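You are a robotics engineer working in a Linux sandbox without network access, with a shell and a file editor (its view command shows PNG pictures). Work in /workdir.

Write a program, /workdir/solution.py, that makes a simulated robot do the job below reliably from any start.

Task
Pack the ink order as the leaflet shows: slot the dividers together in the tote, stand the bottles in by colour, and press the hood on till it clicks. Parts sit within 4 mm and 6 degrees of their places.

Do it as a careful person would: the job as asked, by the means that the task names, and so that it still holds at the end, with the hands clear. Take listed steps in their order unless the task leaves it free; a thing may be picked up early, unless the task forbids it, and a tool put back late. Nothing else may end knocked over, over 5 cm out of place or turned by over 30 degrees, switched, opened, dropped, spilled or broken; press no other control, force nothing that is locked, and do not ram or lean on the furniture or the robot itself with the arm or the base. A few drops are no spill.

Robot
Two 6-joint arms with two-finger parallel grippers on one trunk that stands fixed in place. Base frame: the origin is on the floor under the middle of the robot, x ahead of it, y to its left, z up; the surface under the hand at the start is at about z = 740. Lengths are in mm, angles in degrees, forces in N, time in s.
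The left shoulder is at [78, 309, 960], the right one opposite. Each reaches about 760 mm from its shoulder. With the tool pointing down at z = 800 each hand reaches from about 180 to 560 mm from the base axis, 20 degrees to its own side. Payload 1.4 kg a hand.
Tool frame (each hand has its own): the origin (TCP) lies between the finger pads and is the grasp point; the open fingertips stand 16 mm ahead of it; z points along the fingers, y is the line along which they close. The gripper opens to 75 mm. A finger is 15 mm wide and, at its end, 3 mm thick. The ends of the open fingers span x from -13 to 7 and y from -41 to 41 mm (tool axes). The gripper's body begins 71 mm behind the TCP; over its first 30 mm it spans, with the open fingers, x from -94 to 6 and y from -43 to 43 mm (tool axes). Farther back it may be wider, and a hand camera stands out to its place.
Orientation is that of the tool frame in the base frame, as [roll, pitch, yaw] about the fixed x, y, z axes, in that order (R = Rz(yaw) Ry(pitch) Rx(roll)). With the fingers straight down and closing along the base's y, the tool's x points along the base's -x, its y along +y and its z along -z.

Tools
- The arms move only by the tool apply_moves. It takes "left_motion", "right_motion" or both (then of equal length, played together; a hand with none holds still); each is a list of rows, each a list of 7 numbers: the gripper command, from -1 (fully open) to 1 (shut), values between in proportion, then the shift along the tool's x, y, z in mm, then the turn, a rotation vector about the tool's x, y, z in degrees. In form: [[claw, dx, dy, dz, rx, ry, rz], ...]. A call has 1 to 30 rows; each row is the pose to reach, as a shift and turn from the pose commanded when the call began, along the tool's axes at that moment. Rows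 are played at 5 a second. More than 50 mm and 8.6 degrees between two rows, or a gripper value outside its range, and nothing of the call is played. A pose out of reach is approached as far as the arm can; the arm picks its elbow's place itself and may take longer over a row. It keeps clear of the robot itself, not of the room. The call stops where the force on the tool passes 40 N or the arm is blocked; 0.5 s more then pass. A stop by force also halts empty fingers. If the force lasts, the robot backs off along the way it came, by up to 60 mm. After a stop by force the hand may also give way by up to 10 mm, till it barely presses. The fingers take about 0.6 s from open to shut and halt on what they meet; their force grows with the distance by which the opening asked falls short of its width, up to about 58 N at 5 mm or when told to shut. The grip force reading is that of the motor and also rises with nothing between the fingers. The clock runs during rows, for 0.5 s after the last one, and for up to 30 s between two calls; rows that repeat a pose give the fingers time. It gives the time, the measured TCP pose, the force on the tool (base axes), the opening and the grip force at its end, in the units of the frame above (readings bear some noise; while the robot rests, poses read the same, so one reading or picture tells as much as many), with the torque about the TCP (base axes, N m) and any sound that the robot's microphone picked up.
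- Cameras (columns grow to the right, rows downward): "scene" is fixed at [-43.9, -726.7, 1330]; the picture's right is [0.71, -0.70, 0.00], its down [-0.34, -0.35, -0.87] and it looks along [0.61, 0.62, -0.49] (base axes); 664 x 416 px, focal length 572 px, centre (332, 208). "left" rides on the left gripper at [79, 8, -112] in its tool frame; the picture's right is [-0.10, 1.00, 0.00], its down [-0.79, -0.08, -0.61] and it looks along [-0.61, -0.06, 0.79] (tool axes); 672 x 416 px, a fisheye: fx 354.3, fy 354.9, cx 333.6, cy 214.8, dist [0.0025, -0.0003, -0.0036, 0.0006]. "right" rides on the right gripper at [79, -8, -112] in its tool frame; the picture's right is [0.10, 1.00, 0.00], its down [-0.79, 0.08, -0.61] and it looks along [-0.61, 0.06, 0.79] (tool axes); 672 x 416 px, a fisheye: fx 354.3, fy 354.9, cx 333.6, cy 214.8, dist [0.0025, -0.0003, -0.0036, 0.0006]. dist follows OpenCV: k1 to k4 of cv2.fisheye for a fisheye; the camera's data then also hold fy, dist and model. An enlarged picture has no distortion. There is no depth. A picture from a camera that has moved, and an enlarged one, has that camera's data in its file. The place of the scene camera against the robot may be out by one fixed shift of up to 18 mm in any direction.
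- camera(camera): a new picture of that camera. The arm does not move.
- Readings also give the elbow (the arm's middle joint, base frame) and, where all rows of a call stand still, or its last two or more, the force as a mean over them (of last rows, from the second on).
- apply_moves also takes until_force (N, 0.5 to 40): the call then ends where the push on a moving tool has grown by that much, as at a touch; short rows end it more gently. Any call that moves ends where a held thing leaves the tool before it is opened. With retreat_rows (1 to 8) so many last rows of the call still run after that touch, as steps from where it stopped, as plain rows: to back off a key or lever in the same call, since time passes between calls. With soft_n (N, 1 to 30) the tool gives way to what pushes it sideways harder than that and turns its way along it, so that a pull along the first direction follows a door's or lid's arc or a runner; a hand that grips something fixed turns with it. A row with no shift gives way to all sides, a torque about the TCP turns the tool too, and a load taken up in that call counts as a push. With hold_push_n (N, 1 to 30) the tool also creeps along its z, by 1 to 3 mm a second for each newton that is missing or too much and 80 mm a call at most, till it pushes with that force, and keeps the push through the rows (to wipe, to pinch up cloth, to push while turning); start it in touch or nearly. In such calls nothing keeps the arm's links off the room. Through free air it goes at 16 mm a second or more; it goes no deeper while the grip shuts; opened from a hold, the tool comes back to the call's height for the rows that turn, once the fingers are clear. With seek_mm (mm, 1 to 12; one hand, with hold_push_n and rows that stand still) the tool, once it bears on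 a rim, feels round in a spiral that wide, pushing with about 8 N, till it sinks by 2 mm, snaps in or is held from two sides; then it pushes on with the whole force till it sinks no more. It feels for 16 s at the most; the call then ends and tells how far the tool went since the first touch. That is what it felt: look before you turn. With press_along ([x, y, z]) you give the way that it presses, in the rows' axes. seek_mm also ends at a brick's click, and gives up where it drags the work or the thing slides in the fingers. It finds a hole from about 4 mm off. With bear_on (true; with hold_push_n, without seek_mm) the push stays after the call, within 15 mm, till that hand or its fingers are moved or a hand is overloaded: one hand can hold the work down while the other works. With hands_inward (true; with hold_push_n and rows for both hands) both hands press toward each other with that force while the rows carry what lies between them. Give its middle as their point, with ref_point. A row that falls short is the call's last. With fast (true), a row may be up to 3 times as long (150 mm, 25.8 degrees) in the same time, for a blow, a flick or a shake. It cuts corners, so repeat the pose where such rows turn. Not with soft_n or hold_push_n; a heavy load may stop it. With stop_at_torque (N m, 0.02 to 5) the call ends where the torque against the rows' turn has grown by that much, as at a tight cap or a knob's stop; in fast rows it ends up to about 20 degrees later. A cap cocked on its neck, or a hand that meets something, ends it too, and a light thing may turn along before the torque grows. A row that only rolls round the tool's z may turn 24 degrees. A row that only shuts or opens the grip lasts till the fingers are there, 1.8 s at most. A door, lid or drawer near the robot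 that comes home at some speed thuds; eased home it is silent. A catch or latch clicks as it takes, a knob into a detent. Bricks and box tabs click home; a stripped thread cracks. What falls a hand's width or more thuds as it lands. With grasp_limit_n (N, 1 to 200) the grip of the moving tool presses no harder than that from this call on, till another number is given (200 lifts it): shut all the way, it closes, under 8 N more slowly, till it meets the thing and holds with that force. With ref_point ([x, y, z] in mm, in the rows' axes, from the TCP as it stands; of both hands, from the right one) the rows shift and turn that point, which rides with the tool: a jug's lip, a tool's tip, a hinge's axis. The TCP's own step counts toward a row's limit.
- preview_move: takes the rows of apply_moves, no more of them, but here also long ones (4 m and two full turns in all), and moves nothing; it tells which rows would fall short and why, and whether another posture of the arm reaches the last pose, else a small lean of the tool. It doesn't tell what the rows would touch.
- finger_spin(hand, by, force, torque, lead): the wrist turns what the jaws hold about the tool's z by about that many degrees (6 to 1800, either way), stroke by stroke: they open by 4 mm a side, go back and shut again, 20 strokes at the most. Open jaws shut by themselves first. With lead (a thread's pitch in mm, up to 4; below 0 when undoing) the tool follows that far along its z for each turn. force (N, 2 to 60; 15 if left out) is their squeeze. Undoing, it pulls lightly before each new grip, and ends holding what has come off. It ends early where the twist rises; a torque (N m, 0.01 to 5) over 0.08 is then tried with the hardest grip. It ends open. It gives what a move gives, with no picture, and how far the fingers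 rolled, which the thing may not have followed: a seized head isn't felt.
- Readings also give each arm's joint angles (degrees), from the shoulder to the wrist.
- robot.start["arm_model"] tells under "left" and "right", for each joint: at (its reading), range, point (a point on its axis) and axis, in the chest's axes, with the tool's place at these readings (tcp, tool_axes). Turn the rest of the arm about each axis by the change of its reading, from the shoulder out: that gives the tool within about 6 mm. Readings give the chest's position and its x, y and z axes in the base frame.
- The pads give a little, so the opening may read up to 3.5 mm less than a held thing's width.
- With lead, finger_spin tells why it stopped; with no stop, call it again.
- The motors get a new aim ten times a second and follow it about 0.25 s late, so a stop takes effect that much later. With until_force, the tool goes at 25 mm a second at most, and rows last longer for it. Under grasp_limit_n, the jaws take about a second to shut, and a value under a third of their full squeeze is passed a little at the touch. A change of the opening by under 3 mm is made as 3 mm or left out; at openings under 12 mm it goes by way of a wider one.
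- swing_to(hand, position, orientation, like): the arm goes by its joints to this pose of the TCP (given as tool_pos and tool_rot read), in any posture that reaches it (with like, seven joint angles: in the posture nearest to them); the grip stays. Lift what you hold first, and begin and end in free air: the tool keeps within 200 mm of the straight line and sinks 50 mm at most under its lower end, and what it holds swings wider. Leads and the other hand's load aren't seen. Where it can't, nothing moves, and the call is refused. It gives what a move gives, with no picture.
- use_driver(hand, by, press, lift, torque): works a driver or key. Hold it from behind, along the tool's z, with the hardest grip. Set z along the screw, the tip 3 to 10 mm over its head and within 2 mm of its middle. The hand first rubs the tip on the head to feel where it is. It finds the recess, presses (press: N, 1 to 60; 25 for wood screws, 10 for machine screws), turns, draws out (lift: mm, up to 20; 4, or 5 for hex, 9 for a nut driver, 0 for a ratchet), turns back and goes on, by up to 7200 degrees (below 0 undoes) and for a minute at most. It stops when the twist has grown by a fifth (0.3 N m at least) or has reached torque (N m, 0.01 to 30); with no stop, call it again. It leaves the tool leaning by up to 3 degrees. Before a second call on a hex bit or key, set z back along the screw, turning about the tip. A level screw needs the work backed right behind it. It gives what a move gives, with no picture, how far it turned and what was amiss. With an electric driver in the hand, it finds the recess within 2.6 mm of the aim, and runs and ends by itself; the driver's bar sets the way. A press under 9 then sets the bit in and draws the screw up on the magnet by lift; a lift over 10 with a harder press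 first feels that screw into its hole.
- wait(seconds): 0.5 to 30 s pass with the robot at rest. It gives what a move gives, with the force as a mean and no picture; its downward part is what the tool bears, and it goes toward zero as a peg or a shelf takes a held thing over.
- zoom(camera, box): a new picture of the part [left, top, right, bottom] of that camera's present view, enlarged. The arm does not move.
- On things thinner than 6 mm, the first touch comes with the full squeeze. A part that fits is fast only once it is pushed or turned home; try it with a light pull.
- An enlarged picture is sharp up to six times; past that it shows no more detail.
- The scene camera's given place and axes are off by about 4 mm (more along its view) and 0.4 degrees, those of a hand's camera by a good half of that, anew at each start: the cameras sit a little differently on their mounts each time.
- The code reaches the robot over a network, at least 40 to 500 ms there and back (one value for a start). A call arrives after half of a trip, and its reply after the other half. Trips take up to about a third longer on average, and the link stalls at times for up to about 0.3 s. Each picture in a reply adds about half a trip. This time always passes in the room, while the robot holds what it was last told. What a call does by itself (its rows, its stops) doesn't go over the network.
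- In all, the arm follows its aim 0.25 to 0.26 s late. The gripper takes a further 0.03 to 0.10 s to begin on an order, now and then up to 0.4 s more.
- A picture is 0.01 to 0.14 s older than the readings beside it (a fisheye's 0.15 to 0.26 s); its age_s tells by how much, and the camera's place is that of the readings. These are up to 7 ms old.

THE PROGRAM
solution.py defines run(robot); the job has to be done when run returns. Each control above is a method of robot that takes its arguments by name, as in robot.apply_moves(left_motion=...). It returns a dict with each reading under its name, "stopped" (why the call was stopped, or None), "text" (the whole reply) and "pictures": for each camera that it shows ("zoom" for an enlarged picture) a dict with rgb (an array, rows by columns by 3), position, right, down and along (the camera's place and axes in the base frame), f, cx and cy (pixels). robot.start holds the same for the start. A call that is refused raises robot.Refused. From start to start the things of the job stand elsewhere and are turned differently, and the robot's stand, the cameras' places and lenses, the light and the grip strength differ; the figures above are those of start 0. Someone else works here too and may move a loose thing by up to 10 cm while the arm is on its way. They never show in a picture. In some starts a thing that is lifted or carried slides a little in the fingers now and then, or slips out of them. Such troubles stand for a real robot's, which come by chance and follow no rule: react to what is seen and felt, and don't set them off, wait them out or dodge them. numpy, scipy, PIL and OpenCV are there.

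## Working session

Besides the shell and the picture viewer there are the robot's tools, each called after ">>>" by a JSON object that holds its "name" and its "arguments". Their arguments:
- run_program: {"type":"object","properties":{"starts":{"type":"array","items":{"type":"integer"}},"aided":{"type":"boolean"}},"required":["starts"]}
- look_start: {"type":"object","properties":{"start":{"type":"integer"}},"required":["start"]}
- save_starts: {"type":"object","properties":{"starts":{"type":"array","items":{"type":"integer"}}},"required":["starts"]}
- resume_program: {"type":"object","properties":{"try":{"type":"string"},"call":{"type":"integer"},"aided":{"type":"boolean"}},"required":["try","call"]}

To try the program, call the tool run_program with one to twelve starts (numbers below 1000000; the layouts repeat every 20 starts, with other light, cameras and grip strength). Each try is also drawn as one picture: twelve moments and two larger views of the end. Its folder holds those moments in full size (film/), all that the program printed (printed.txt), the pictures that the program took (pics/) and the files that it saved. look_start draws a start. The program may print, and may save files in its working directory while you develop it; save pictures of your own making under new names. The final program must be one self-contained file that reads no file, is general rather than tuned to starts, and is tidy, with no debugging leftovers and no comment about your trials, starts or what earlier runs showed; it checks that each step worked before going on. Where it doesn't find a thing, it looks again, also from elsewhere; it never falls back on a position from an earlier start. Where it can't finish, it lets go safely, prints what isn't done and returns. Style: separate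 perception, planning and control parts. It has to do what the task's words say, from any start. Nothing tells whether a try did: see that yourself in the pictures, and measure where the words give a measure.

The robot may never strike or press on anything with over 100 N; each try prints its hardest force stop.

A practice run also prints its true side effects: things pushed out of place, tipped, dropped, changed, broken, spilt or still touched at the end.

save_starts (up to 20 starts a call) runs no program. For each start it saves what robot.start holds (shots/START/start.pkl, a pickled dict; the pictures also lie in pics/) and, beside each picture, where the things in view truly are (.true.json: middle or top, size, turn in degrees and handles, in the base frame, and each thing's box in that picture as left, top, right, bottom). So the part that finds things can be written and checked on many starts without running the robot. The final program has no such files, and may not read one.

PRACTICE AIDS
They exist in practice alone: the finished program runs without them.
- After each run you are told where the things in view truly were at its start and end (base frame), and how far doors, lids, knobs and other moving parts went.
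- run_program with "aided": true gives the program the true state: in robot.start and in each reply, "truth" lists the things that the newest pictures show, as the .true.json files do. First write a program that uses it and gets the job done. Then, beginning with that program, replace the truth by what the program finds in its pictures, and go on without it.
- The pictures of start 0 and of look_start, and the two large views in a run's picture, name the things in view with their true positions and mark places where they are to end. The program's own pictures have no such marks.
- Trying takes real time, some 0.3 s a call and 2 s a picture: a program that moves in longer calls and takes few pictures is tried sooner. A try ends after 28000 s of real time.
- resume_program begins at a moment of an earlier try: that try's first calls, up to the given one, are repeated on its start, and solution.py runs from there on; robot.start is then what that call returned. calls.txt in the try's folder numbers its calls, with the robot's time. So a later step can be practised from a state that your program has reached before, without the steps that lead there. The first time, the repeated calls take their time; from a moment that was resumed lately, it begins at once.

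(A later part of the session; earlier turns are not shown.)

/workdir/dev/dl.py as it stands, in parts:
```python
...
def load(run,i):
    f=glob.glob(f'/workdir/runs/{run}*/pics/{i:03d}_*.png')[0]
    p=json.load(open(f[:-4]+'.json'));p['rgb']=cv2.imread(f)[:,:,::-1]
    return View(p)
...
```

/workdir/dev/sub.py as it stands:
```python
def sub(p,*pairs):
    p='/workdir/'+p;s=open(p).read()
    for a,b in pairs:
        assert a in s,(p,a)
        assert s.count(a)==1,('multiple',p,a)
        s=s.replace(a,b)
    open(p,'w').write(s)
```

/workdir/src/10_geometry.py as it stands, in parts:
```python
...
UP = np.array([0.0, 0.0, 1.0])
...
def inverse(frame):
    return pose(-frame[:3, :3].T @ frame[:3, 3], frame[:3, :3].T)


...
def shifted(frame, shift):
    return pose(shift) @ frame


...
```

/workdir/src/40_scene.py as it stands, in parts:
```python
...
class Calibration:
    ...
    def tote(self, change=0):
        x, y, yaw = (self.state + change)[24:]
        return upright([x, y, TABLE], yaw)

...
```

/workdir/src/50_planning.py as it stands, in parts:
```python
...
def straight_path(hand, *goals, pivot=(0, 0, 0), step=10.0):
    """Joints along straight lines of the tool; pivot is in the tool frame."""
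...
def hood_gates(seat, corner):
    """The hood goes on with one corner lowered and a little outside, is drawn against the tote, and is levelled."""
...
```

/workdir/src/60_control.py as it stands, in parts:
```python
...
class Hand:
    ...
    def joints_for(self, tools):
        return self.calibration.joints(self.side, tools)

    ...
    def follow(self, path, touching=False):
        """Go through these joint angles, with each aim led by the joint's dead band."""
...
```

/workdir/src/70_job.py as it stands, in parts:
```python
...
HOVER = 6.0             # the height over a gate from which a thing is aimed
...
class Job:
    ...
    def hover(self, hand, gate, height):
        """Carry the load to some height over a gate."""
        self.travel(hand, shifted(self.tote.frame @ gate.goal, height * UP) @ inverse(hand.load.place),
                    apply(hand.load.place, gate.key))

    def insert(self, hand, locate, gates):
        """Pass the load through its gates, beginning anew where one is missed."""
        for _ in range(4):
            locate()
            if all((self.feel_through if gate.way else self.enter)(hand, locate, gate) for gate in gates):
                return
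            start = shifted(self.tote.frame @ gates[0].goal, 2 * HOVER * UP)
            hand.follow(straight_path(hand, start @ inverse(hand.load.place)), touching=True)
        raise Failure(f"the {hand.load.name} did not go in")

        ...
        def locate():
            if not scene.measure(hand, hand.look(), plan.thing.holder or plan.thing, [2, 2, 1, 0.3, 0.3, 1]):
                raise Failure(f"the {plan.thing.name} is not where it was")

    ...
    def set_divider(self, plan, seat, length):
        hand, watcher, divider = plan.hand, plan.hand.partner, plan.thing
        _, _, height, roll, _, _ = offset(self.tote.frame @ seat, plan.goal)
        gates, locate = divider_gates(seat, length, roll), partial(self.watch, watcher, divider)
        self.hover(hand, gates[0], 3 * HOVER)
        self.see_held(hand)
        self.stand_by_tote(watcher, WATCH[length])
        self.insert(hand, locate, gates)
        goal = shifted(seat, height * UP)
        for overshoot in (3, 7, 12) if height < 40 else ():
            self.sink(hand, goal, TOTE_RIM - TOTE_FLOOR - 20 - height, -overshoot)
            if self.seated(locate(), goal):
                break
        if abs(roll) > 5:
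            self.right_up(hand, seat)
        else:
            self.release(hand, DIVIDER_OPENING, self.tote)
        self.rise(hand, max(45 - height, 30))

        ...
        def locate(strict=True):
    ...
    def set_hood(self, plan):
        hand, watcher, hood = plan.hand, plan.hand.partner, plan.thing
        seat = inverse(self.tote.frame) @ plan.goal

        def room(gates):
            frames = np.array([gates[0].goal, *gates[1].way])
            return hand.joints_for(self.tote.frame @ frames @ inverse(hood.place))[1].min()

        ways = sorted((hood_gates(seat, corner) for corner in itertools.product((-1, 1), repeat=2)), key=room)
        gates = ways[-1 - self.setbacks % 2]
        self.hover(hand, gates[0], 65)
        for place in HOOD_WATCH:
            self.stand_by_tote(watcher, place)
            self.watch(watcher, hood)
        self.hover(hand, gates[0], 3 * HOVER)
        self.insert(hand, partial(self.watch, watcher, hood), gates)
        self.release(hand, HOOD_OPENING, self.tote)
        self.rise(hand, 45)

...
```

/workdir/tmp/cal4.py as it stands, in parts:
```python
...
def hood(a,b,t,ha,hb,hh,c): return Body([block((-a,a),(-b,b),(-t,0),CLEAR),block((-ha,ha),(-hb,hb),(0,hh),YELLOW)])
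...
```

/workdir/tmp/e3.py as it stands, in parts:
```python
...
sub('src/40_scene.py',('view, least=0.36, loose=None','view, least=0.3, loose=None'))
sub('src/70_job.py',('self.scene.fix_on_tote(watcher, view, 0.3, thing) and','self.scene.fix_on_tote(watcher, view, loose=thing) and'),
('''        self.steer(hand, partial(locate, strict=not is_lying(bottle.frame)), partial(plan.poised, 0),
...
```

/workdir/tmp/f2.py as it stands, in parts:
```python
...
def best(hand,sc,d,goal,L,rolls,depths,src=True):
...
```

```bash
cd /workdir; cat src/60_control.py; cat dev/hood2.py; cat dev/sum.sh
```

```text
# =============================================================================
# Control: one hand, on joints that are soft, stick and have play.
# =============================================================================

JOINT_SCATTER = np.array([0.12, 0.3, 0.5, 0.2, 0.12, 0.15])     # of the places where the joints stop
STIFFNESS = np.radians([80, 80, 80, 12, 12, 12]) * 1000         # in N mm a degree
SWIVEL_PLAY = 0.3
SHOULDER = np.eye(6)[1]
WIDE_VIEW = [70, 0, 600, 60]


class Slipped(Failure):
    def __init__(self, thing):
        super().__init__(f"the {thing.name} slipped out of the fingers")
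        self.thing = thing


class Trail:
    """Learns how far each joint stops from its aim: a sag, and a dead band against its motion."""

    def __init__(self):
        self.state = np.c_[np.zeros(6), [0.25, 0.85, 0.45, 0.5, 0.42, 0.45]]
        self.doubt = np.array([np.diag([0.1, 0.1]) ** 2] * 6)

    def lead(self, directions):
        return self.state[:, 0] + directions * self.state[:, 1]

    def unsettle(self, by):
        self.doubt[:, 0, 0] += np.square(by)

    def learn(self, lag, directions):
        self.unsettle(0.04)
        for joint in np.flatnonzero(directions):
            slope, doubt = np.array([1, directions[joint]]), self.doubt[joint]
            gain = doubt @ slope / (slope @ doubt @ slope + JOINT_SCATTER[joint] ** 2)
            self.state[joint] += gain * np.clip(lag[joint] - slope @ self.state[joint], -1, 1)
            doubt -= np.outer(gain, slope @ doubt)


class Hand:
    def __init__(self, robot, side, calibration):
        self.robot, self.side, self.calibration = robot, side, calibration
        self.linkage = calibration.linkages[side]
        self._take(robot.start)
        self.aim, self.aim_known = self.read, True
        self.mount = self.stated_mount = inverse(self.read) @ View(robot.start["pictures"][side]).camera
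        self.trail = Trail()
        self.play = 0.0                 # where the first joint stands in its play
        self.stuck = np.zeros(6)        # the ways that joints failed to go at the last step
        self.claw, self.load, self.partner = -1.0, None, None
        self.gripped = None             # the load's pose in the hand as the fingers closed
        self.heard = ""

    @property
    def frame(self):
        return self.tool_at(self.joints)

    @property
    def camera(self):
        return self.frame @ self.mount

    def tool_at(self, joints):
        return self.calibration.tool(self.side, joints)

    def joints_for(self, tools):
        return self.calibration.joints(self.side, tools)

    def _take(self, reply):
        angles = Rotation.from_euler("xyz", reply[f"{self.side}_tool_rot"], degrees=True)
        self._set(pose(reply[f"{self.side}_tool_pos"], angles.as_matrix()))
        self.opening = float(reply[f"{self.side}_grip_width"])
        self.force = np.array(reply[f"{self.side}_wrist_force"], float)
        self.reply = reply

    def _set(self, read):
        self.read, self.joints = read, self.linkage.solve(read)[0]

    def _call(self, control, **arguments):
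        try:
            reply = control(**arguments)
        except self.robot.Refused as refusal:
            raise Failure(f"the robot refused a call: {refusal}") from refusal
        self.heard += "".join(line for line in reply["text"].splitlines() if line.startswith("heard"))
        return reply

    def look(self, points=None):
        """A picture of the whole view below the fingers, or an enlarged one of some points."""
        box = WIDE_VIEW if points is None else self._box(points)
        view = View(self._call(self.robot.zoom, camera=self.side, box=box)["pictures"]["zoom"])
        self._set(view.camera @ inverse(self.stated_mount))
        return view

    def _box(self, points):
        lens = View(self.robot.start["pictures"][self.side])
        seen = apply(inverse(self.camera), points)
        flat = seen[:, :2] / np.maximum(seen[:, 2:], 1)
        middle, half = (flat.min(0) + flat.max(0)) / 2, np.ptp(flat, axis=0).max() / 2 + 0.03
        left, right = lens.project([[middle[0] + s * half, middle[1], 1] for s in (-1, 1)])
        row = (left[1] + right[1]) / 2
        if half > 0.9 or row < 10 or left[0] < 0 or right[0] > lens.size[0]:
            return WIDE_VIEW
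        return [int(left[0]), int(row) - 10, int(right[0]), int(row) + 10]

    def _play(self, aims):
        """Send the joints' aims, a row each.  Tells why the call stopped, if it did."""
        poses = [self.linkage.forward(aim)[0] for aim in aims]
        before, rows = self.joints, []
        for target in poses:
            start = rows[-1] if rows else self.aim
            change = offset(start, target)
            count = int(max(np.linalg.norm(change[:3]) / 45, np.linalg.norm(change[3:]) / 8)) + 1
            rows += [nudge(start, change * (k + 1) / count) for k in range(count)]
        stopped = None
        while rows and not stopped:
            batch, rows = rows[:30], rows[30:]
            motion = [[self.claw, *map(float, offset(self.aim, row))] for row in batch]
            reply = self._call(self.robot.apply_moves, **{f"{self.side}_motion": motion})
            for hand in (self, self.partner):
                hand._take(reply)
            stopped = self.reply["stopped"]
            if stopped or "out of reach" in self.reply["text"]:
                self.aim, self.aim_known = self.read, False
            else:
                self.aim = batch[-1]
        swivel, self.stuck = self.joints[0] - before[0], np.zeros(6)
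        self.play = np.clip(self.play + swivel, -SWIVEL_PLAY / 2, SWIVEL_PLAY / 2)
        for hand in (self, self.partner):
            hand.check_load()
        return stopped

    def check_load(self):
        if self.load is not None and self.opening < self.load.width / 3:
            lost, self.load = self.load, None
            lost.move_to(lost.frame)
            raise Slipped(lost)

    def _learn(self, directions):
        if self.aim_known:
            self.trail.learn(self.linkage.solve(self.aim)[0] - self.joints, directions)

    def follow(self, path, touching=False):
        """Go through these joint angles, with each aim led by the joint's dead band."""
        aims, last, directions = [], self.joints, np.zeros(6)
        for joints in path:
            directions = np.clip(directions + (joints - last) / 0.15, -1, 1)
            aims.append(joints + self.trail.lead(directions))
            last = joints
        stopped = self._play(aims + aims[-1:])
        if not touching:
            self._learn(np.trunc(directions))
        return stopped

    def step(self, change, touching=False):
        """Turn some joints a little, and leave the others stuck where they are."""
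        before, directions = self.joints, np.sign(change)
        lead, lag = self.trail.lead(directions), self.linkage.solve(self.aim)[0] - before
        start = before + np.where(self.stuck * directions > 0, directions * np.maximum(directions * lead, directions * lag), lead)
        start[0] += (directions[0] * SWIVEL_PLAY / 2 - self.play) * abs(directions[0])
        count = int(np.abs(change).max() / 0.8) + 1
        self._play([start + change * min(k, count) / count for k in range(1, count + 2)])
        moved = directions * (self.joints - before)
        self.stuck = directions * (moved < 0.4 * np.abs(change))
        if not touching:
            self._learn(directions * (moved > 0.2))

    def creep(self, miss, touching=False):
        """Make miss(joints), a vector of errors in units of their tolerances, smaller.

        Every joint that moves adds some error, so only those move that are worth it.
        Tells whether any did.
        """
        now, slopes = miss(self.joints), slopes_of(lambda change: miss(self.joints + change), 6)
        scatter = np.sum(slopes ** 2, 0) * JOINT_SCATTER ** 2
        best = (np.inf, np.zeros(6))
        for chosen in itertools.product((0, 1), repeat=6):
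            used = slopes * chosen
            change = -np.linalg.solve(used.T @ used + 0.01 * np.eye(6), used.T @ now)
            cost = np.sum((used @ change + now) ** 2) + scatter @ chosen + 0.01 * change @ change
            if cost < best[0] and self.linkage.room(self.joints + change) > -3:
                best = (cost, change)
        if best[1].any():
            self.step(best[1], touching)
        return best[1].any()

    def push(self, joints, force):
        """Bear down with the fingertips in a posture, by aiming each joint beyond it as far as that takes."""
        torques = -force * slopes_of(lambda change: apply(self.tool_at(joints + change), FINGERTIP), 6)[2]
        bend = np.degrees(torques) / STIFFNESS
        start, end = self.linkage.solve(self.aim)[0], joints + bend + self.trail.lead(np.clip(bend, -1, 1))
        count = int(np.abs(end - start).max() / 0.8) + 1
        return self._play([start + (end - start) * min(k, count) / count for k in range(1, count + 4)])

    def lowered(self, joints, rider, height):
        """The joints after the shoulder alone has brought a frame that rides on the tool to a height."""
        here, there = ((self.tool_at(joints + angle * SHOULDER) @ rider)[2, 3] for angle in (0, 1))
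        return joints + SHOULDER * (height - here) / (there - here)

    def set_opening(self, opening):
        self.claw = 1 - 2 * opening / FULL_OPENING
        self._play([self.linkage.solve(self.aim)[0]] * 2)

    def reset_aim(self):
        """After a stop the commanded pose is not known; in free air, command one outright."""
        if not self.aim_known:
            aim, angles = self.read, Rotation.from_matrix(self.read[:3, :3]).as_euler("xyz", degrees=True)
            try:
                self._take(self._call(
                    self.robot.swing_to, hand=self.side, position=aim[:3, 3].tolist(), orientation=angles.tolist(),
                    like=list(map(float, self.reply[f"{self.side}_joint angles"]))))
            except Failure:
                return
            self.aim, self.aim_known = aim, not self.reply["stopped"]


# ---- dev: try ways of putting the hood on ----
_VAR = {"old": [(4.5, -7, 1), (-4.5, -7.5, 1), (-4, -9, 0.35), (-2, -13, 0)],
        "deep": [(4.5, -12, 1), (-3.5, -13, 1), (-3, -13.5, 0.35), (-1.5, -14, 0)],
        "soft": [(4.5, -11, 1), (-2, -12, 1), (-2, -12, 0.35), (-1, -14, 0)]}
def _gates(seat, corner, stations):
    outward = np.array([*corner, 0])
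    key = outward * [TOTE_OUTSIDE[1], TOTE_OUTSIDE[0], 0]
    def tipped(outside, level, share):
        shift = outside * outward + (level + TOTE_RIM - TOTE_FLANGE) * UP
        return seat @ pose(key + shift, turn(share * np.cross(UP, outward * [4.7, 6.7, 0]))) @ pose(-key)
    return [Gate(key, tipped(4.5, 0, 1), [2.5, 2.5, 3, 1.5, 1.5, 1.2]),
            Gate(-key, tipped(0, 0, 0), way=[tipped(*station) for station in stations], passed=-6.0)]
def _run(robot):
    job = Job(robot); sc = job.scene; hood = sc.hood; res = []
    job.persist("survey", job.survey)
    todo = [(rank, name) for rank in (0, 1, 2, 0) for name in _VAR]
    def go():
        if hood.holder not in job.hands: job.fetch_hood()
        plan = job.plan; hand, watcher = plan.hand, plan.hand.partner; seat = inverse(job.tote.frame) @ plan.goal
        def room(corner):
            g = _gates(seat, corner, _VAR["deep"]); frames = np.array([g[0].goal, *g[1].way])
            return hand.joints_for(job.tote.frame @ frames @ inverse(hood.place))[1].min()
        corners = sorted(itertools.product((-1, 1), repeat=2), key=room)[::-1]; rooms = [round(room(c)) for c in corners]
        job.hover(hand, _gates(seat, corners[0], _VAR["old"])[0], 65)
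        for place in HOOD_WATCH:
            job.stand_by_tote(watcher, place); job.watch(watcher, hood)
        locate = partial(job.watch, watcher, hood)
        while todo:
            rank, name = todo.pop(0); gates = _gates(seat, corners[rank], _VAR[name]); _p("== try", name, corners[rank], rooms[rank])
            job.hover(hand, gates[0], 3 * HOVER); locate()
            ok = job.enter(hand, locate, gates[0]) and job.feel_through(hand, locate, gates[1])
            res.append(f"{name[0]}{'+' if ok else '-'}" + (f"{corners[rank]}r{rooms[rank]}" if name == "soft" else ""))
            job.rise(hand, 30)
        _print(hand.side, round(angle_between(plan.grip[:3, 2], -UP)), *res)
    job.persist("hood", go)
#!/bin/bash
# sum.sh NNN : one line per start
for d in /workdir/runs/$1_start*; do echo "$(basename $d) picks $(grep -c '^== take_.* call' $d/log.txt) presses $(grep -c '^== press' $d/log.txt) feelF $(grep -c 'feel False' $d/log.txt) enterF $(grep -c 'enter False' $d/log.txt) seatF $(grep -c 'seated False' $d/log.txt) steerF $(grep -c 'steer False' $d/log.txt) | $(grep -v '^calls' $d/printed.txt | head -3 | tr '\n' ' ' | cut -c1-150) $(grep '^calls' $d/printed.txt)"; grep -n "stopped" $d/log.txt | sed 's/dq.*\] b/b/' | cut -c1-170; done
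```

```bash
cd /workdir; cat src/40_scene.py
```

```text
# =============================================================================
# Perception, part 2: where the hands and the things truly are.
# =============================================================================

PLAY = np.array([1.5, 1.5, 1.0, 0.5, 0.5, 0.5])     # how far a fit of the tote's contents may mislead
IN_FINGERS = [0.3, 1.5, 2.0, 1.0, 1.5, 0.1]         # how far a bottle may shift and turn about the grip
IN_CELL = [2.5, 2.5, 0.1, 0.1, 0.1, 0.1]            # and in its cell
OFF_CENTRE = 2.4                                    # how far from its cell's middle it may be left


class Failure(Exception):
    """A step that could not be done."""


class Calibration:
    """A Kalman filter over the errors of both arms' readings, with the tote as its landmark.

    An arm has an offset in each joint and one of the tool; the tote has x, y and yaw.
    """

    def __init__(self, linkages):
        self.linkages = linkages
        self.slices = {"left": slice(0, 12), "right": slice(12, 24)}
        self.state = np.r_[np.zeros(24), 540.0, -30.0, 0.0]
        self.doubt = np.diag(np.r_[np.tile([1, 3, 4, 4, 2, 3.5, 3, 3, 3, 0.5, 0.5, 0.5], 2), 45, 60, 6] ** 2)
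        self.last = {side: linkage.at for side, linkage in linkages.items()}
        for side, y in (("left", 150), ("right", -150)):
            joints = linkages[side].solve(pose([480, y, 850], tool_rotation(0, 20)))[0]
            slopes = slopes_of(lambda change: self.tool(side, joints, change)[:3, 3], 27)
            self._update(slopes, np.zeros(3), np.eye(3) * 6.0 ** 2)

    def tool(self, side, joints, change=0):
        errors = (self.state + change)[self.slices[side]]
        return nudge(self.linkages[side].forward(joints + errors[:6])[0], errors[6:])

    def tote(self, change=0):
        x, y, yaw = (self.state + change)[24:]
        return upright([x, y, TABLE], yaw)

    def joints(self, side, tools):
        """The readings at which the tool truly has these poses, and the room left to the limits."""
        linkage, errors = self.linkages[side], self.state[self.slices[side]]
        joints, slack = linkage.solve(np.asarray(tools) @ inverse(nudge(np.eye(4), errors[6:])))
        return joints - errors[:6], np.minimum(slack, linkage.room(joints - errors[:6]))

    def drift(self, side, joints):
        """The errors change a little with the posture, and the joints have some play."""
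        moved = np.abs(joints - self.last[side])
        play = np.minimum(moved, [0.2, 0.1, 0.1, 0.1, 0.1, 0.1]) + 0.012 * moved + 0.02
        shift = 0.3 + 0.02 * np.linalg.norm(moved)
        index = np.arange(27)[self.slices[side]]
        self.doubt[index, index] += np.r_[play, [shift] * 3, [shift / 6] * 3] ** 2
        self.last[side] = joints

    def expect(self, side, joints, mount, place=np.eye(4), on_tote=True):
        """The pose in the camera's frame of a place on the tote or in the room, and its slopes by the state."""
        def seen(change=0):
            where = self.tote(change) @ place if on_tote else place
            return inverse(self.tool(side, joints, change) @ mount) @ where

        self.drift(side, joints)
        expected = seen()
        return expected, slopes_of(lambda change: offset(expected, seen(change)), 27)

    def learn(self, side, joints, mount, fit):
        """Take in a fit of the tote."""
        noise = fit.doubt + np.diag([0.15, 0.15, 0.15, 0.05, 0.05, 0.05]) ** 2
        before, doubt = self.state.copy(), self.doubt.copy()
        for _ in range(3):
            self.doubt = doubt.copy()
            expected, slopes = self.expect(side, joints, mount)
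            surprise = offset(expected, fit.frame) + slopes @ (self.state - before)
            self.state = before.copy()
            self._update(slopes, surprise, noise)

    def _update(self, slopes, surprise, noise):
        gain = self.doubt @ slopes.T @ np.linalg.inv(slopes @ self.doubt @ slopes.T + noise)
        self.state = self.state + gain @ surprise
        self.doubt = self.doubt - gain @ slopes @ self.doubt
        self.doubt = (self.doubt + self.doubt.T) / 2


@dataclass(eq=False)
class Thing:
    name: str
    body: Body                  # its shape in pictures
    hull: Body                  # its shape as an obstacle
    place: np.ndarray           # its pose in its holder's frame
    holder: object = None       # a hand, the tote, the rack, or None for the table
    width: float = 0.0          # where it is gripped
    colour: int = OTHER
    sightings: int = 0          # how often a look over the table has found it
    corrections: int = 0        # how often it has been taken up again to centre it

    @property
    def frame(self):
        return self.place if self.holder is None else self.holder.frame @ self.place

    @property
    def middle(self):
        return apply(self.frame, self.body.middle)

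    def move_to(self, frame, holder=None):
        self.holder = holder
        self.place = frame if holder is None else inverse(holder.frame) @ frame


def new_bottle(colour, place, holder=None):
    return Thing(f"{COLOUR_NAMES[colour]} bottle", BOTTLES[colour], BOTTLE_HULL, place, holder, 2 * CAP_RADIUS, colour)


def nearest_cell(place):
    return min(ALL_CELLS, key=lambda cell: np.linalg.norm(cell - place[:3, 3]))


def is_lying(frame):
    return frame[2, 2] < 0.7


def end_for_end(frame):
    """A lying bottle turned round about its label."""
    return frame @ pose([0, 0, 74], turn([180, 0, 0]))


class Tote:
    name, body, hull, holder, colour = "tote", TOTE, TOTE_HULL, None, OTHER

    def __init__(self, calibration):
        self.calibration = calibration

    @property
    def frame(self):
        return self.calibration.tote()


class Scene:
    """What is known of the things, and how pictures bring it up to date."""

    def __init__(self, calibration, hands):
        self.calibration, self.hands = calibration, hands
        self.tote = Tote(calibration)
        self.things = [self.tote]
        self.misses = []            # the tool's poses for the grasps that failed
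        self.rack = Thing("rack", RACK, RACK_HULL, np.eye(4))
        self.hood = Thing("hood", HOOD, HOOD, np.eye(4), width=2 * HANDLE_SIZE[1])
        self.dividers = [Thing("long divider" if length == LONG else "short divider", DIVIDERS[length],
                               DIVIDERS[length], place, self.rack, 3.0)
                         for length, place in zip(RACK_LENGTHS, RACK_PLACES)]

    def add(self, *things):
        self.things += [thing for thing in things if thing not in self.things]

    def forget(self, *things):
        self.things = [thing for thing in self.things if thing not in things]

    def bottles(self, colours=BOTTLES):
        return [thing for thing in self.things if thing.colour in colours]

    def bottle_in(self, cell):
        return next((bottle for bottle in self.bottles() if bottle.holder is self.tote
                     and np.linalg.norm(bottle.place[:2, 3] - cell[:2]) < PITCH / 2), None)

    def missing_colours(self):
        return [colour for colour, cells in CELLS.items() if len(self.bottles([colour])) < len(cells)]

    def all_found(self):
        """Whether there is a bottle for each cell, with those that lie seen more than once."""
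        return (all(len(self.bottles([colour])) == len(cells) for colour, cells in CELLS.items())
                and all(bottle.sightings > 1 for bottle in self.bottles() if is_lying(bottle.frame)))

    def is_packed(self, bottle):
        """Whether a bottle stands on the floor of a cell of its colour."""
        return bottle.holder is self.tote and bottle.place[2, 2] > np.cos(np.radians(5)) and any(
            np.abs(bottle.place[:3, 3] - cell).max() < 6 for cell in CELLS[bottle.colour])

    def is_off_centre(self, bottle):
        """Whether a packed bottle stands too far from the middle of its cell; each correction allows a little more."""
        return self.is_packed(bottle) and (np.linalg.norm((bottle.place[:3, 3] - nearest_cell(bottle.place))[:2])
                                           > OFF_CENTRE + 0.3 * bottle.corrections)

    def hiding(self, hand, *apart):
        """The bodies that may hide something from a hand's camera, in the camera's frame."""
        to_camera = inverse(hand.camera)
        placed = [(hand_body(other.opening, 3 if other is hand else 4), to_camera @ other.frame)
                  for other in self.hands.values()]
        return placed + [(thing.body, to_camera @ thing.frame) for thing in self.things if thing not in apart]

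    @staticmethod
    def with_parts(thing, parts):
        return Group([(thing.body, np.eye(4))] + [(part.body, part.place) for part in parts])

    def spread(self, hand, frame, own, on_tote):
        """The doubt about a thing's pose in a hand's picture: its own, and that about the hand."""
        place = inverse(self.tote.frame) @ frame if on_tote else frame
        slopes = self.calibration.expect(hand.side, hand.joints, hand.mount, place, on_tote)[1]
        return np.diag(np.square(own)) + slopes @ self.calibration.doubt @ slopes.T

    @staticmethod
    def fix_on_fingers(hand, view):
        """Correct the camera's place on a hand by where its picture shows the open fingers."""
        stated, body = inverse(hand.stated_mount), fingertips_body()
        fits = [fit_body(view, body, stated, np.diag([2, 2, 1.2, 0.1, 0.1, 0.1]) ** 2, reach=4.0, spacing=2.0,
                         start=nudge(stated, [x, y, 0, 0, 0, 0]))
                for x, y in itertools.product((-2.5, 0, 2.5), (-3, 0, 3))]
        hand.mount = inverse(max(fits, key=lambda fit: fit.support).frame)

    def fix_on_tote(self, hand, view, least=0.3, loose=None):
        """Correct a hand's readings by where its picture shows the tote.  Tells whether it does.

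        What stands in the tote helps to find it, but has some play, so its own edges have the last word.
        """
        parts = [thing for thing in self.things if thing.holder is self.tote and thing not in (self.hood, loose)]
        others = self.hiding(hand, self.tote, *parts)
        whole = Group([(TOTE, np.eye(4)), (NEST, np.eye(4)), *((part.body, part.place) for part in parts)])
        rough = find_body(view, whole, inverse(hand.camera) @ self.tote.frame,
                          self.spread(hand, self.tote.frame, [2, 2, 2, 0.6, 0.6, 0.6], True), others, max(least, 0.4))
        if rough.support < least or rough.points < 50:
            return False
        others += [(body, rough.frame @ place) for body, place in whole.parts[1:]]
        fit = fit_body(view, TOTE, rough.frame, rough.doubt + np.diag(PLAY) ** 2, others, 4.0)
        self.calibration.learn(hand.side, hand.joints, hand.mount, fit)
        return True

    def measure(self, hand, view, thing, own, least=0.4, guesses=None, tries=4, body=None):
        """Update a thing's pose from a hand's picture; own is the doubt about each guess at it.

        Tells how well the picture supports it, or 0 where that is too little.
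        """
        parts = [divider for divider in self.dividers if divider.holder is thing]
        body = body or self.with_parts(thing, parts)
        others, marker = self.hiding(hand, thing, *parts), HANDLE if thing is self.hood else None
        fit = max((find_body(view, body, inverse(hand.camera) @ guess,
                             self.spread(hand, guess, own, thing.holder is self.tote), others,
                             tries=tries, marker=marker) for guess in guesses or [thing.frame]),
                  key=lambda found: found.worth)
        if fit.support < least or fit.points < 15:
            return 0.0
        thing.move_to(hand.camera @ fit.frame, thing.holder)
        return fit.support

    def measure_held(self, hand, view):
        """A held bottle may slide and swing in the fingers; its distance, which shows poorly, stays as gripped."""
        bottle, spread = hand.load, spread_about(inverse(hand.gripped)[:3, 3], IN_FINGERS)
        fit = find_body(view, bottle.body, inverse(hand.mount) @ hand.gripped, spread, self.hiding(hand, bottle))
        if fit.support >= 0.3 and fit.points >= 15:
            bottle.place = hand.mount @ fit.frame

    def measure_packed(self, hand, view, bottle):
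        """Update where in its cell a bottle stands, from a picture in which the tote has been found."""
        centred = upright(nearest_cell(bottle.place), yaw_of(bottle.place))
        return self.measure(hand, view, bottle, IN_CELL, 0.2, [self.tote.frame @ centred], tries=1)

    def find_rack(self, hand, view):
        """The rack with the dividers that are in it, to the left of the tote."""
        beside = self.tote.frame @ pose([-10, 250, 0])
        for shift, own in (((0, 0), (35, 20)), ((-60, 40), (40, 40)), ((40, 60), (40, 40))):
            if self.measure(hand, view, self.rack, [*own, 1, 0.3, 0.3, 8], 0.48, [shifted(beside, [*shift, 0])]):
                self.add(self.rack, *(divider for divider in self.dividers if divider.holder is self.rack))
                return True
        return False

    def find_hood(self, hand, view):
        """The hood on the table, by its yellow handle."""
        count, _, stats, middles = cv2.connectedComponentsWithStats(
            (likeness(view.rgb, YELLOW) > 0.5).astype(np.uint8))
        for blob in sorted(range(1, count), key=lambda index: -stats[index, cv2.CC_STAT_AREA])[:3]:
            spot = on_level(hand.camera, view.rays(middles[blob]), TABLE + HANDLE_CENTRE[2])
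            if stats[blob, cv2.CC_STAT_AREA] < 150 or not 200 < spot[0] < 850:
                continue
            guesses = [upright([*spot[:2], TABLE], yaw) for yaw in range(-90, 90, 30)]
            if self.measure(hand, view, self.hood, [6, 6, 1, 0.3, 0.3, 10], 0.42, guesses, tries=2):
                self.add(self.hood)
                return True
        return False

    def find_bottles(self, hand, view, toppled=False):
        """Bring the bottles on the table up to date: add the new ones and forget those that are gone."""
        unseen = [bottle for bottle in self.bottles() if bottle.holder is None]
        taken = [(thing.hull, thing.frame) for thing in self.things if thing not in unseen]
        for colour, guess in bottle_guesses(view, hand.camera, toppled):
            middle = apply(guess, BOTTLE_HULL.middle)
            core = apply(guess, [(0, 0, z) for z in (20, 45, 70)])
            marks, share = (BOTTLE_FLANKS, 0.65) if is_lying(guess) else (BOTTLE_TOP, 0.6)
            if (any(body.clearance(apply(inverse(frame), core)).min() < 14 for body, frame in taken)
                    or self.in_view(hand, view, apply(guess, marks), *unseen)[1].mean() < share):
                continue
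            known = [old for old in unseen if np.linalg.norm(middle - old.middle) < 38]
            bottle = next((old for old in known if old.colour == colour), None) or new_bottle(colour, guess)
            own, guesses = (([1, 8, 6, 8, 0.3, 0.1], [guess, end_for_end(guess)]) if is_lying(guess)
                            else ([6, 6, 1, 0.3, 0.3, 0.1], [guess]))
            if self.measure(hand, view, bottle, own, 0.5, guesses, tries=0):
                bottle.sightings += 1
                taken.append((bottle.hull, bottle.frame))
                unseen = [old for old in unseen if old not in known]
                self.forget(*known)
                self.add(bottle)
        self.forget(*[bottle for bottle in unseen if self.colour_share(hand, view, bottle) < 0.35])

    def find_packed(self, hand, view):
        """Bring the bottles in the tote up to date; one that is missing may have fallen into a free cell."""
        def merit(bottle):
            return self.measure_packed(hand, view, bottle) + np.nan_to_num(self.colour_share(hand, view, bottle)) / 2

        for bottle in filter(None, map(self.bottle_in, ALL_CELLS)):
            if self.colour_share(hand, view, bottle) < 0.3:
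                self.forget(bottle)
            else:
                self.measure_packed(hand, view, bottle)
        for colour in self.missing_colours():
            guesses = [new_bottle(colour, pose(cell), self.tote) for cell in ALL_CELLS if not self.bottle_in(cell)]
            merits = [merit(guess) for guess in guesses]
            if max(merits, default=0) > 0.7:
                self.add(guesses[np.argmax(merits)])

    def in_view(self, hand, view, points, *apart):
        """The points' pixels, and which of the points the picture shows."""
        seen = apply(inverse(hand.camera), points)
        pixels = view.project(seen)
        free = trace(self.hiding(hand, *apart), unit(seen))[0] > np.linalg.norm(seen, axis=1)
        return pixels, free & view.contains(pixels, 5) & (seen[:, 2] > 0)

    def colour_share(self, hand, view, bottle):
        """How much of a bottle's top has its colour in a picture; not a number if that is hidden."""
        pixels, shown = self.in_view(hand, view, apply(bottle.frame, BOTTLE_TOP), bottle)
        return view.likeness_at(pixels[None, shown], bottle.colour, 1.5).mean() if shown.mean() > 0.45 else np.nan


def bottle_guesses(view, camera, toppled):
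    """The poses on the table where the colours are those of a bottle, as (colour, pose), standing ones first."""
    grid = np.stack(np.meshgrid(np.arange(200, 800, 4), np.arange(-680, 400, 4), TABLE), -1)[:, :, 0]
    facing = np.arctan2(camera[1, 3] - grid[..., 1], camera[0, 3] - grid[..., 0])

    def ring(radius, height, angles):
        return [np.stack([radius * np.cos(a), radius * np.sin(a), height + 0 * a], -1)
                for a in facing + np.radians(angles)[:, None, None]]

    patterns = [(np.eye(4), [*BOTTLE_TOP, *ring(BOTTLE_RADIUS, 55, [-45, 0, 45])],
                 ring(BOTTLE_RADIUS, 44, [-45, 0, 45]) + ring(CAP_RADIUS + 4, BOTTLE_HEIGHT, [130, 180, 230]))]
    for heading in range(0, 360, 15) if toppled else ():
        frame = lying([0, 0, BOTTLE_RADIUS], heading)
        coloured = [(5, s * y, z) for y, z in ((12, 8), (14, 62), (8, 78), (7, 96)) for s in (-1, 1)]
        plain = [(20, 0, 37), (0, 0, 122), *[(0, s * y, z) for y, z in ((34, 60), (23, 98)) for s in (-1, 1)]]
        patterns.append((frame, apply(frame, coloured), apply(frame, plain)))
    scores = {colour: [] for colour in BOTTLES}
    for _, *parts in patterns:
        parts = [[view.project(apply(inverse(camera), grid + point)) for point in part] for part in parts]
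        for colour in BOTTLES:
            inside, beside = (np.mean([view.likeness_at(pixels, colour, 1.0) for pixels in part], 0) for part in parts)
            scores[colour].append(cv2.GaussianBlur(inside - 0.45 * beside, (0, 0), 0.7) * (inside > 0.6))
    for kind in (slice(0, 1), slice(1, None))[:1 + toppled]:
        found = []
        for colour, maps in scores.items():
            score, which = np.max(maps[kind], 0), np.argmax(maps[kind], 0)
            peaks = (score > 0) & (score == cv2.dilate(score, np.ones((7, 7))))
            found += [(merit, colour, shifted(patterns[kind][index][0], spot))
                      for merit, index, spot in zip(score[peaks], which[peaks], grid[peaks])]
        yield from (item[1:] for item in sorted(found, key=lambda item: -item[0])[:60])


def on_level(camera, rays, height):
    """Where rays from a camera meet a level plane."""
    rays = rays @ camera[:3, :3].T
    return camera[:3, 3] + rays * (height - camera[2, 3]) / np.minimum(rays[..., 2:], -1e-3)
```

```bash
cd /workdir; for d in runs/029_start*; do echo $(basename $d) $(head -1 $d/printed.txt); done; cat dev/trace.py; cat dev/drop.py
```

```text
029_start19 left 75 o+ d+ s-(1, -1)r13 o+ d+ s+(-1, -1)r12 o+ d+ s+(-1, 1)r-1 o- d- s-(1, -1)r13
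029_start59 left 75 o+ d+ s+(1, -1)r18 o+ d+ s+(-1, -1)r17 o+ d+ s+(-1, 1)r8 o- d- s-(1, -1)r18
029_start73 left 70 o+ d+ s+(1, -1)r30 o+ d+ s+(-1, -1)r30 o+ d+ s+(-1, 1)r23 o- d- s-(1, -1)r30
029_start74 left 53 o+ d+ s+(1, -1)r35 o+ d+ s+(-1, -1)r35 o+ d- s+(-1, 1)r11 o+ d+ s+(1, -1)r35
029_start79 left 75 o+ d+ s+(1, -1)r13 o+ d+ s+(-1, -1)r12 o+ d+ s+(-1, 1)r-1 o- d- s+(1, -1)r13
029_start80 left 60 o- d- s+(1, -1)r31 o+ d+ s+(-1, -1)r30 o+ d+ s+(-1, 1)r14 o- d- s+(1, -1)r31
029_start82 left 50 o+ d+ s+(1, -1)r35 o- d+ s+(-1, -1)r34 o+ d+ s-(-1, 1)r16 o+ d+ s+(1, -1)r35
029_start83 left 65 o+ d+ s-(1, -1)r32 o+ d+ s+(-1, -1)r32 o+ d+ s-(-1, 1)r19 o- d- s-(1, -1)r32
029_start87 left 63 o+ d+ s+(1, -1)r33 o+ d+ s+(-1, -1)r33 o+ d- s-(-1, 1)r18 o+ d+ s+(1, -1)r33
029_start99 left 75 o+ d+ s+(1, -1)r14 o+ d+ s-(-1, -1)r13 o+ d+ s+(-1, 1)r1 o- d+ s-(1, -1)r14


# ---------------- development layer ----------------
import time as _time, traceback as _tb, pickle as _pk
np.set_printoptions(precision=1, suppress=True, linewidth=200)
_S = dict(view=None, n=0, pic=0, t=0, truth=None, calls=0)
_LOG = open("log.txt", "w")
def _p(*a):
    print(*a, file=_LOG, flush=True)
def _f(v, d=1):
    return "[" + " ".join(f"{x:.{d}f}" for x in np.ravel(v)) + "]"
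def _pz(T):
    return _f(np.r_[T[:3, 3], turn_of(T)])
def _overlay(view, placed, tag):
    im = view.rgb[:, :, ::-1]
    if _S.get("oview") is not view:
        _S["oview"], _S["oim"] = view, np.clip(255 * (im / np.percentile(im, 98)) ** 0.8, 0, 255).astype(np.uint8).copy()
        cv2.putText(_S["oim"], str(_S["pic"]), (3, 18), 0, .6, (0, 255, 255), 1, cv2.LINE_AA)
    im = _S["oim"]
    e = EdgeSet(view, placed, 0, 1.5, 4.0); sup = e.support(e.moved(placed[0][1]))
    for p, q in zip(e.pixels, sup):
        cv2.circle(im, tuple(int(round(x)) for x in p * 8), 9, (0, 255, 0) if q > .25 else (0, 0, 255), -1, cv2.LINE_AA, 3)
    cv2.imwrite(f"o{_S['pic']:03d}.jpg", im, [cv2.IMWRITE_JPEG_QUALITY, 88])
def _wrap(owner, name):
    def deco(fn):
        old = owner[name] if isinstance(owner, dict) else getattr(owner, name)
        new = lambda *a, **k: fn(old, *a, **k)
        if isinstance(owner, dict): owner[name] = new
        else: setattr(owner, name, new)
    return deco
_EV = []
_NAMES = {id(HOOD): "hood", id(HANDLE): "handle", **{id(b): "div" for b in DIVIDERS.values()}, **{id(b): "bottle" for b in BOTTLES.values()}}
@_wrap(globals(), "find_body")
def _(old, view, body, expected, spread, others=(), *a, **k):
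    t = _time.process_time(); fit = old(view, body, expected, spread, others, *a, **k)
    _p(f"      fit {_NAMES.get(id(body), 'tote' if body.radius > 150 else 'rack')} s{fit.support:.2f} n{fit.points} d{_f(offset(expected, fit.frame))} {_time.process_time() - t:.1f}s")
    _overlay(view, [(body, fit.frame), *others], "")
    return fit
@_wrap(Hand, "look")
def _(old, self, *a, **k):
    view = old(self, *a, **k); _S["pic"] += 1; _S["calls"] += 1
    _EV.append(("look", self.side, _S["t"], self.joints))
    _p(f"    look {self.side} pic{_S['pic']} f{view.focal[0]:.0f}")
    return view
@_wrap(Hand, "_take")
def _(old, self, reply):
    old(self, reply); _S["t"] = reply.get("t", 0); _S["calls"] += reply is not _S.get('last'); _S['last'] = reply
@_wrap(Hand, "_play")
def _(old, self, aims, **k):
    before = self.joints; stopped = old(self, aims, **k)
    _EV.append(("play", self.side, _S["t"], before, np.array(aims), self.joints, self.reply[self.side + "_joint angles"], self.force, stopped, self.load and self.load.name))
    snd = [l for l in self.reply["text"].split("\n") if any(w in l.lower() for w in ("sound", "heard", "reach", "click", "thud"))]
    _p(f"    play {self.side} c{_S['calls']} t{_S['t']:.0f} n{len(aims)} dq{_f(self.joints - before, 2)} lag{_f(aims[-1] - self.joints, 2)} b{self.joints[2] - self.linkage.zero[2]:.0f} z{self.frame[2, 3] - TABLE:.1f} F{_f(self.force, 0)} w{self.opening:.1f}", stopped or "", *snd)
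    return stopped
@_wrap(Hand, "step")
def _(old, self, change, *a, **k):
    before = self.joints; r = old(self, change, *a, **k)
    _EV.append(("step", self.side, change, self.joints - before, a, k, self.joints[2] - self.linkage.zero[2], self.load and self.load.name))
    _p(f"   step want{_f(change, 2)} got{_f(self.joints - before, 2)}")
    return r
@_wrap(Job, "enter")
def _(old, self, hand, locate, gate):
    def show():
        t = self.tote.frame @ gate.goal @ pose(gate.key); rider = hand.load.place @ pose(gate.key)
        e = offset(t, hand.tool_at(hand.lowered(hand.joints, rider, t[2, 3])) @ rider); e[2] = (hand.frame @ rider)[2, 3] - t[2, 3]
        _p(f"  gate{_f(gate.key, 0)} land{_f(e)}")
    def loc():
        r = locate(); show(); return r
    show(); r = old(self, hand, loc, gate); _p("  enter", r)
    return r
@_wrap(Job, "feel_through")
def _(old, self, hand, locate, gate):
    r = old(self, hand, locate, gate); _p("  feel", r, _f(offset(self.tote.frame @ gate.goal @ pose(gate.key), hand.load.frame @ pose(gate.key)))); return r
@_wrap(Job, "seated")
def _(old, self, frame, seat):
    r = old(self, frame, seat); _p("  seated", r, _f(offset(self.tote.frame @ seat, frame))); return r
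@_wrap(Hand, "push")
def _(old, self, joints, force):
    r = old(self, joints, force); _p(f"  push {force} tip{_f(apply(inverse(self.calibration.tote()) @ self.frame, FINGERTIP))} F{_f(self.force)} dq{_f(self.joints - joints)}"); return r
@_wrap(Job, "watch")
def _(old, self, watcher, thing, *a, **k):
    r = old(self, watcher, thing, *a, **k)
    if thing is self.scene.hood: _p("  hood", _f(offset(self.tote.frame @ HOOD_SEAT, thing.frame)), "in hand", _pz(thing.place))
    return r
@_wrap(Job, "steer")
def _(old, self, hand, locate, goal, *a, **k):
    r = old(self, hand, locate, goal, *a, **k)
    _p(f"  steer {r} left{_f(offset(hand.frame, goal()))}")
    return r
def _plan(r):
    return f"{r.thing.name} {r.hand.side} g{r.grip[0, 3]:.0f} lean{angle_between(r.grip[:3, 2], -UP):.0f} cost{r.cost:.0f} from{_f(r.source[:2, 3], 0)} to{_f(r.goal[:3, 3], 0)} tilt{angle_between(r.goal[:3, 2], UP):.0f}" if r.hand else "none"
@_wrap(globals(), "plan_divider")
def _(old, *a, **k):
    r = old(*a, **k); _p(" plan", _plan(r)); return r
@_wrap(globals(), "plan_bottle")
def _(old, *a, **k):
    r = old(*a, **k); _p(" plan", _plan(r)); return r
for _n in ("plan_raising", "plan_clearing", "plan_hood", "plan_centring"):
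    @_wrap(globals(), _n)
    def _(old, *a, **k):
        r = old(*a, **k); _p(" plan", old.__name__, _plan(r)); return r
@_wrap(Scene, "find_packed")
def _(old, self, *a, **k):
    r = old(self, *a, **k); _p("  packed", *[b.name[:3] + _f(b.place[:3, 3] - min(CELLS[b.colour], key=lambda c: np.linalg.norm(c - b.place[:3, 3]))) for b in self.bottles() if b.holder is self.tote]); return r
_print = print
def print(*a, **k):
    if "file" not in k: _p("!!", *a, f"call {_S['calls']} t {_S['t']:.0f}")
    _print(*a, **k)
@_wrap(Scene, "find_bottles")
def _(old, self, *a, **k):
    r = old(self, *a, **k); _p("  bottles", *[b.name[:3] + "~" * int(is_lying(b.frame)) + _f(b.middle[:2], 0) for b in self.bottles() if b.holder is None], len(self.bottles())); return r
def _step(name):
    @_wrap(Job, name)
    def _(old, self, *a, **k):
        a0 = a; a = [x.thing if isinstance(x, Transfer) else x for x in a]
        _p(f"== {name}", *[getattr(x, "name", x) for x in a if isinstance(x, (int, str, Thing))], f"call {_S['calls']} t {_S['t']:.0f}")
        r = old(self, *a0, **k)
        for x in a:
            if isinstance(x, Thing): _p(f"== {name} done: {x.name} in tote frame", _pz(inverse(self.tote.frame) @ x.frame), "base", _f(x.frame[:3, 3]))
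        return r
for _n in ("survey", "take_divider", "set_divider", "take_bottle", "set_bottle", "set_down", "bear_down", "press_hood", "inspect_cells", "survey_bottles", "let_go", "right_up", "take_hood", "set_hood"):
    _step(_n)
_run = run
def run(robot):
    try:
        _run(robot)
    except Exception:
        _p(_tb.format_exc()); print(_tb.format_exc()[-600:])
    _pk.dump(_EV, open("ev.pkl", "wb"))
    print("calls", _S["calls"], "t", _S["t"], "cpu", round(_time.process_time()))
_SNAP = {}
def _snap(sc):
    c = sc.calibration
    def kind(h): return None if h is None else "tote" if h is sc.tote else "rack" if h is sc.rack else h.side
    return dict(state=c.state.copy(), doubt=c.doubt.copy(), last=dict(c.last),
        hands={k: dict(read=h.read, joints=h.joints, mount=h.mount, opening=h.opening) for k, h in sc.hands.items()},
        things=[(t.name, t.colour, t.place, kind(t.holder), sc.dividers.index(t) if t in sc.dividers else None) for t in sc.things if t is not sc.tote])
@_wrap(Scene, "__init__")
def _(old, self, *a):
    old(self, *a); _S["scene"] = self
@_wrap(Hand, "look")
def _(old, self, *a, **k):
    v = old(self, *a, **k); _SNAP[_S["pic"]] = (self.side, _snap(_S["scene"])); return v
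_run2 = run
def run(robot):
    _run2(robot)
    _pk.dump((_SNAP, {k: v for k, v in robot.start.items() if k != "pictures"}, {k: {a: (b[:1, :1] * 0 + np.zeros_like(b) if a == "rgb" else b) for a, b in v.items()} for k, v in robot.start["pictures"].items()}), open("snap.pkl", "wb"))
_TRUTH = {}
@_wrap(Hand, "_call")
def _(old, self, control, **k):
    r = old(self, control, **k)
    if r.get("truth"): _TRUTH[_S["pic"] + ("zoom" in r["pictures"]), "zoom" in r["pictures"]] = r["truth"]
    return r
@_wrap(Job, "set_bottle")
def _(old, self, hand):
    b = hand.load; r = old(self, hand); _p("  stands", b.name[:3], b.corrections, _f(nearest_cell(b.place)[:2], 0), _f(b.place[:3, 3] - nearest_cell(b.place))); return r
_run3 = run
def run(robot):
    _run3(robot)
    if _TRUTH: _pk.dump(_TRUTH, open("truth.pkl", "wb"))

# ---- dev: topple bottles by dropping them, then stand them up again ----
def _truth(job):
    r = job.right.robot.camera(camera="scene"); return r.get("truth") or []
def _run(robot):
    job = Job(robot); sc = job.scene; rng = np.random.default_rng(int(abs(robot.start["left_tool_pos"][0] * 977)) % 100000)
    job.persist("survey", job.survey); job.stand(job.left, PARKED)
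    for k in range(3):
        def drop():
            job.let_go()
            cands = [b for b in sc.bottles() if b.holder is None and not is_lying(b.frame)]
            b = cands[rng.integers(len(cands))]
            p = plan_bottle(sc, [b], CELLS[BLACK][:2]); job.stand(p.hand.partner, PARKED); job.take_bottle(p); h = p.hand
            goal = turned_about(shifted(h.frame, [*rng.uniform(-25, 25, 2), rng.uniform(-30, 0)]), h.frame[:3, 3], [*rng.normal(0, 9, 2), 0])
            h.follow(straight_path(h, goal)); job.release(h, 60, None); sc.forget(b); robot.wait(seconds=2); job.get_clear(h)
            _p("!! dropped", b.name, _f(b.frame[:3, 3], 0))
        if not job.persist("drop", drop): break
        def stand_up():
            job.let_go(); job.retrying = True; job.stand(job.left, PARKED); job.survey_bottles()
            for _ in range(8):
                down = [b for b in sc.bottles() if is_lying(b.frame)]
                if not down:
                    if len(sc.bottles()) != 12: raise Failure(f"{len(sc.bottles())} bottles")
                    return
                plans = itertools.chain((plan_raising(sc, b) for b in down), (plan_clearing(sc, b) for b in down))
                p = next((p for p in plans if p.hand), None)
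                if p is None: raise Failure("no plan")
                job.stand(p.hand.partner, PARKED); job.take_bottle(p); job.set_down(p.hand, p.goal)
                if p.thing in down: job.stand(job.left, PARKED); job.survey_bottles()
            raise Failure("too many")
        ok = job.persist("stand up", stand_up); print("round", k, ok)
        if not ok: break
    job.persist("withdraw", job.withdraw)
```

```bash
cd /workdir; cat dev/sub.py; python - <<'E'
import sys; sys.path.insert(0,'dev')
from sub import sub
sub('src/70_job.py',
('''    def insert(self, hand, locate, gates):
        """Pass the load through its gates, beginning anew where one is missed."""
        for _ in range(4):
            locate()
            if all((self.feel_through if gate.way else self.enter)(hand, locate, gate) for gate in gates):
                return
            start = shifted(self.tote.frame @ gates[0].goal, 2 * HOVER * UP)
            hand.follow(straight_path(hand, start @ inverse(hand.load.place)), touching=True)
''','''    def insert(self, hand, locate, *routes):
        """Pass the load through the gates of a route; where one is missed, begin anew by the next route."""
        routes = (5 * routes)[:5]
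        for gates, following in zip(routes, routes[1:]):
            locate()
            if all((self.feel_through if gate.way else self.enter)(hand, locate, gate) for gate in gates):
                return
            starts = [shifted(self.tote.frame @ route[0].goal, 2 * HOVER * UP) for route in (gates, following)]
            hand.follow(straight_path(hand, *(np.array(starts) @ inverse(hand.load.place))), touching=True)
'''),
('''        seat = inverse(self.tote.frame) @ plan.goal

        def room(gates):
            frames = np.array([gates[0].goal, *gates[1].way])
            return hand.joints_for(self.tote.frame @ frames @ inverse(hood.place))[1].min()

        ways = sorted((hood_gates(seat, corner) for corner in itertools.product((-1, 1), repeat=2)), key=room)
        gates = ways[-1 - self.setbacks % 2]
        self.hover(hand, gates[0], 65)
''','''        routes = plan_hood_routes(self.scene, hand, inverse(self.tote.frame) @ plan.goal)
        self.hover(hand, routes[0][0], 65)
'''),
('''        self.hover(hand, gates[0], 3 * HOVER)
        self.insert(hand, partial(self.watch, watcher, hood), gates)
''','''        self.hover(hand, routes[0][0], 3 * HOVER)
        self.insert(hand, partial(self.watch, watcher, hood), *routes)
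'''))
s=open('src/50_planning.py').read()
s=s.rstrip('\n')+'''


def plan_hood_routes(scene, hand, seat):
    """The hood's gates for the corners that may go first: those on the hand's side, with room to move, are best."""
    rated = []
    for corner in itertools.product((-1, 1), repeat=2):
        gates = hood_gates(seat, corner)
        frames = scene.tote.frame @ np.array([gates[0].goal, *gates[1].way])
        room = hand.joints_for(frames @ inverse(hand.load.place))[1].min()
        rated.append((room - 3 * corner[0] * (room > 3), gates))
    rated.sort(key=lambda item: -item[0])
    return [gates for rank, (merit, gates) in enumerate(rated[:3]) if merit > 0 or not rank]
'''
open('src/50_planning.py','w').write(s)
E
./mk.sh dev/trace.py
```

```text
def sub(p,*pairs):
    p='/workdir/'+p;s=open(p).read()
    for a,b in pairs:
        assert a in s,(p,a)
        assert s.count(a)==1,('multiple',p,a)
        s=s.replace(a,b)
    open(p,'w').write(s)
2464 solution.py
```

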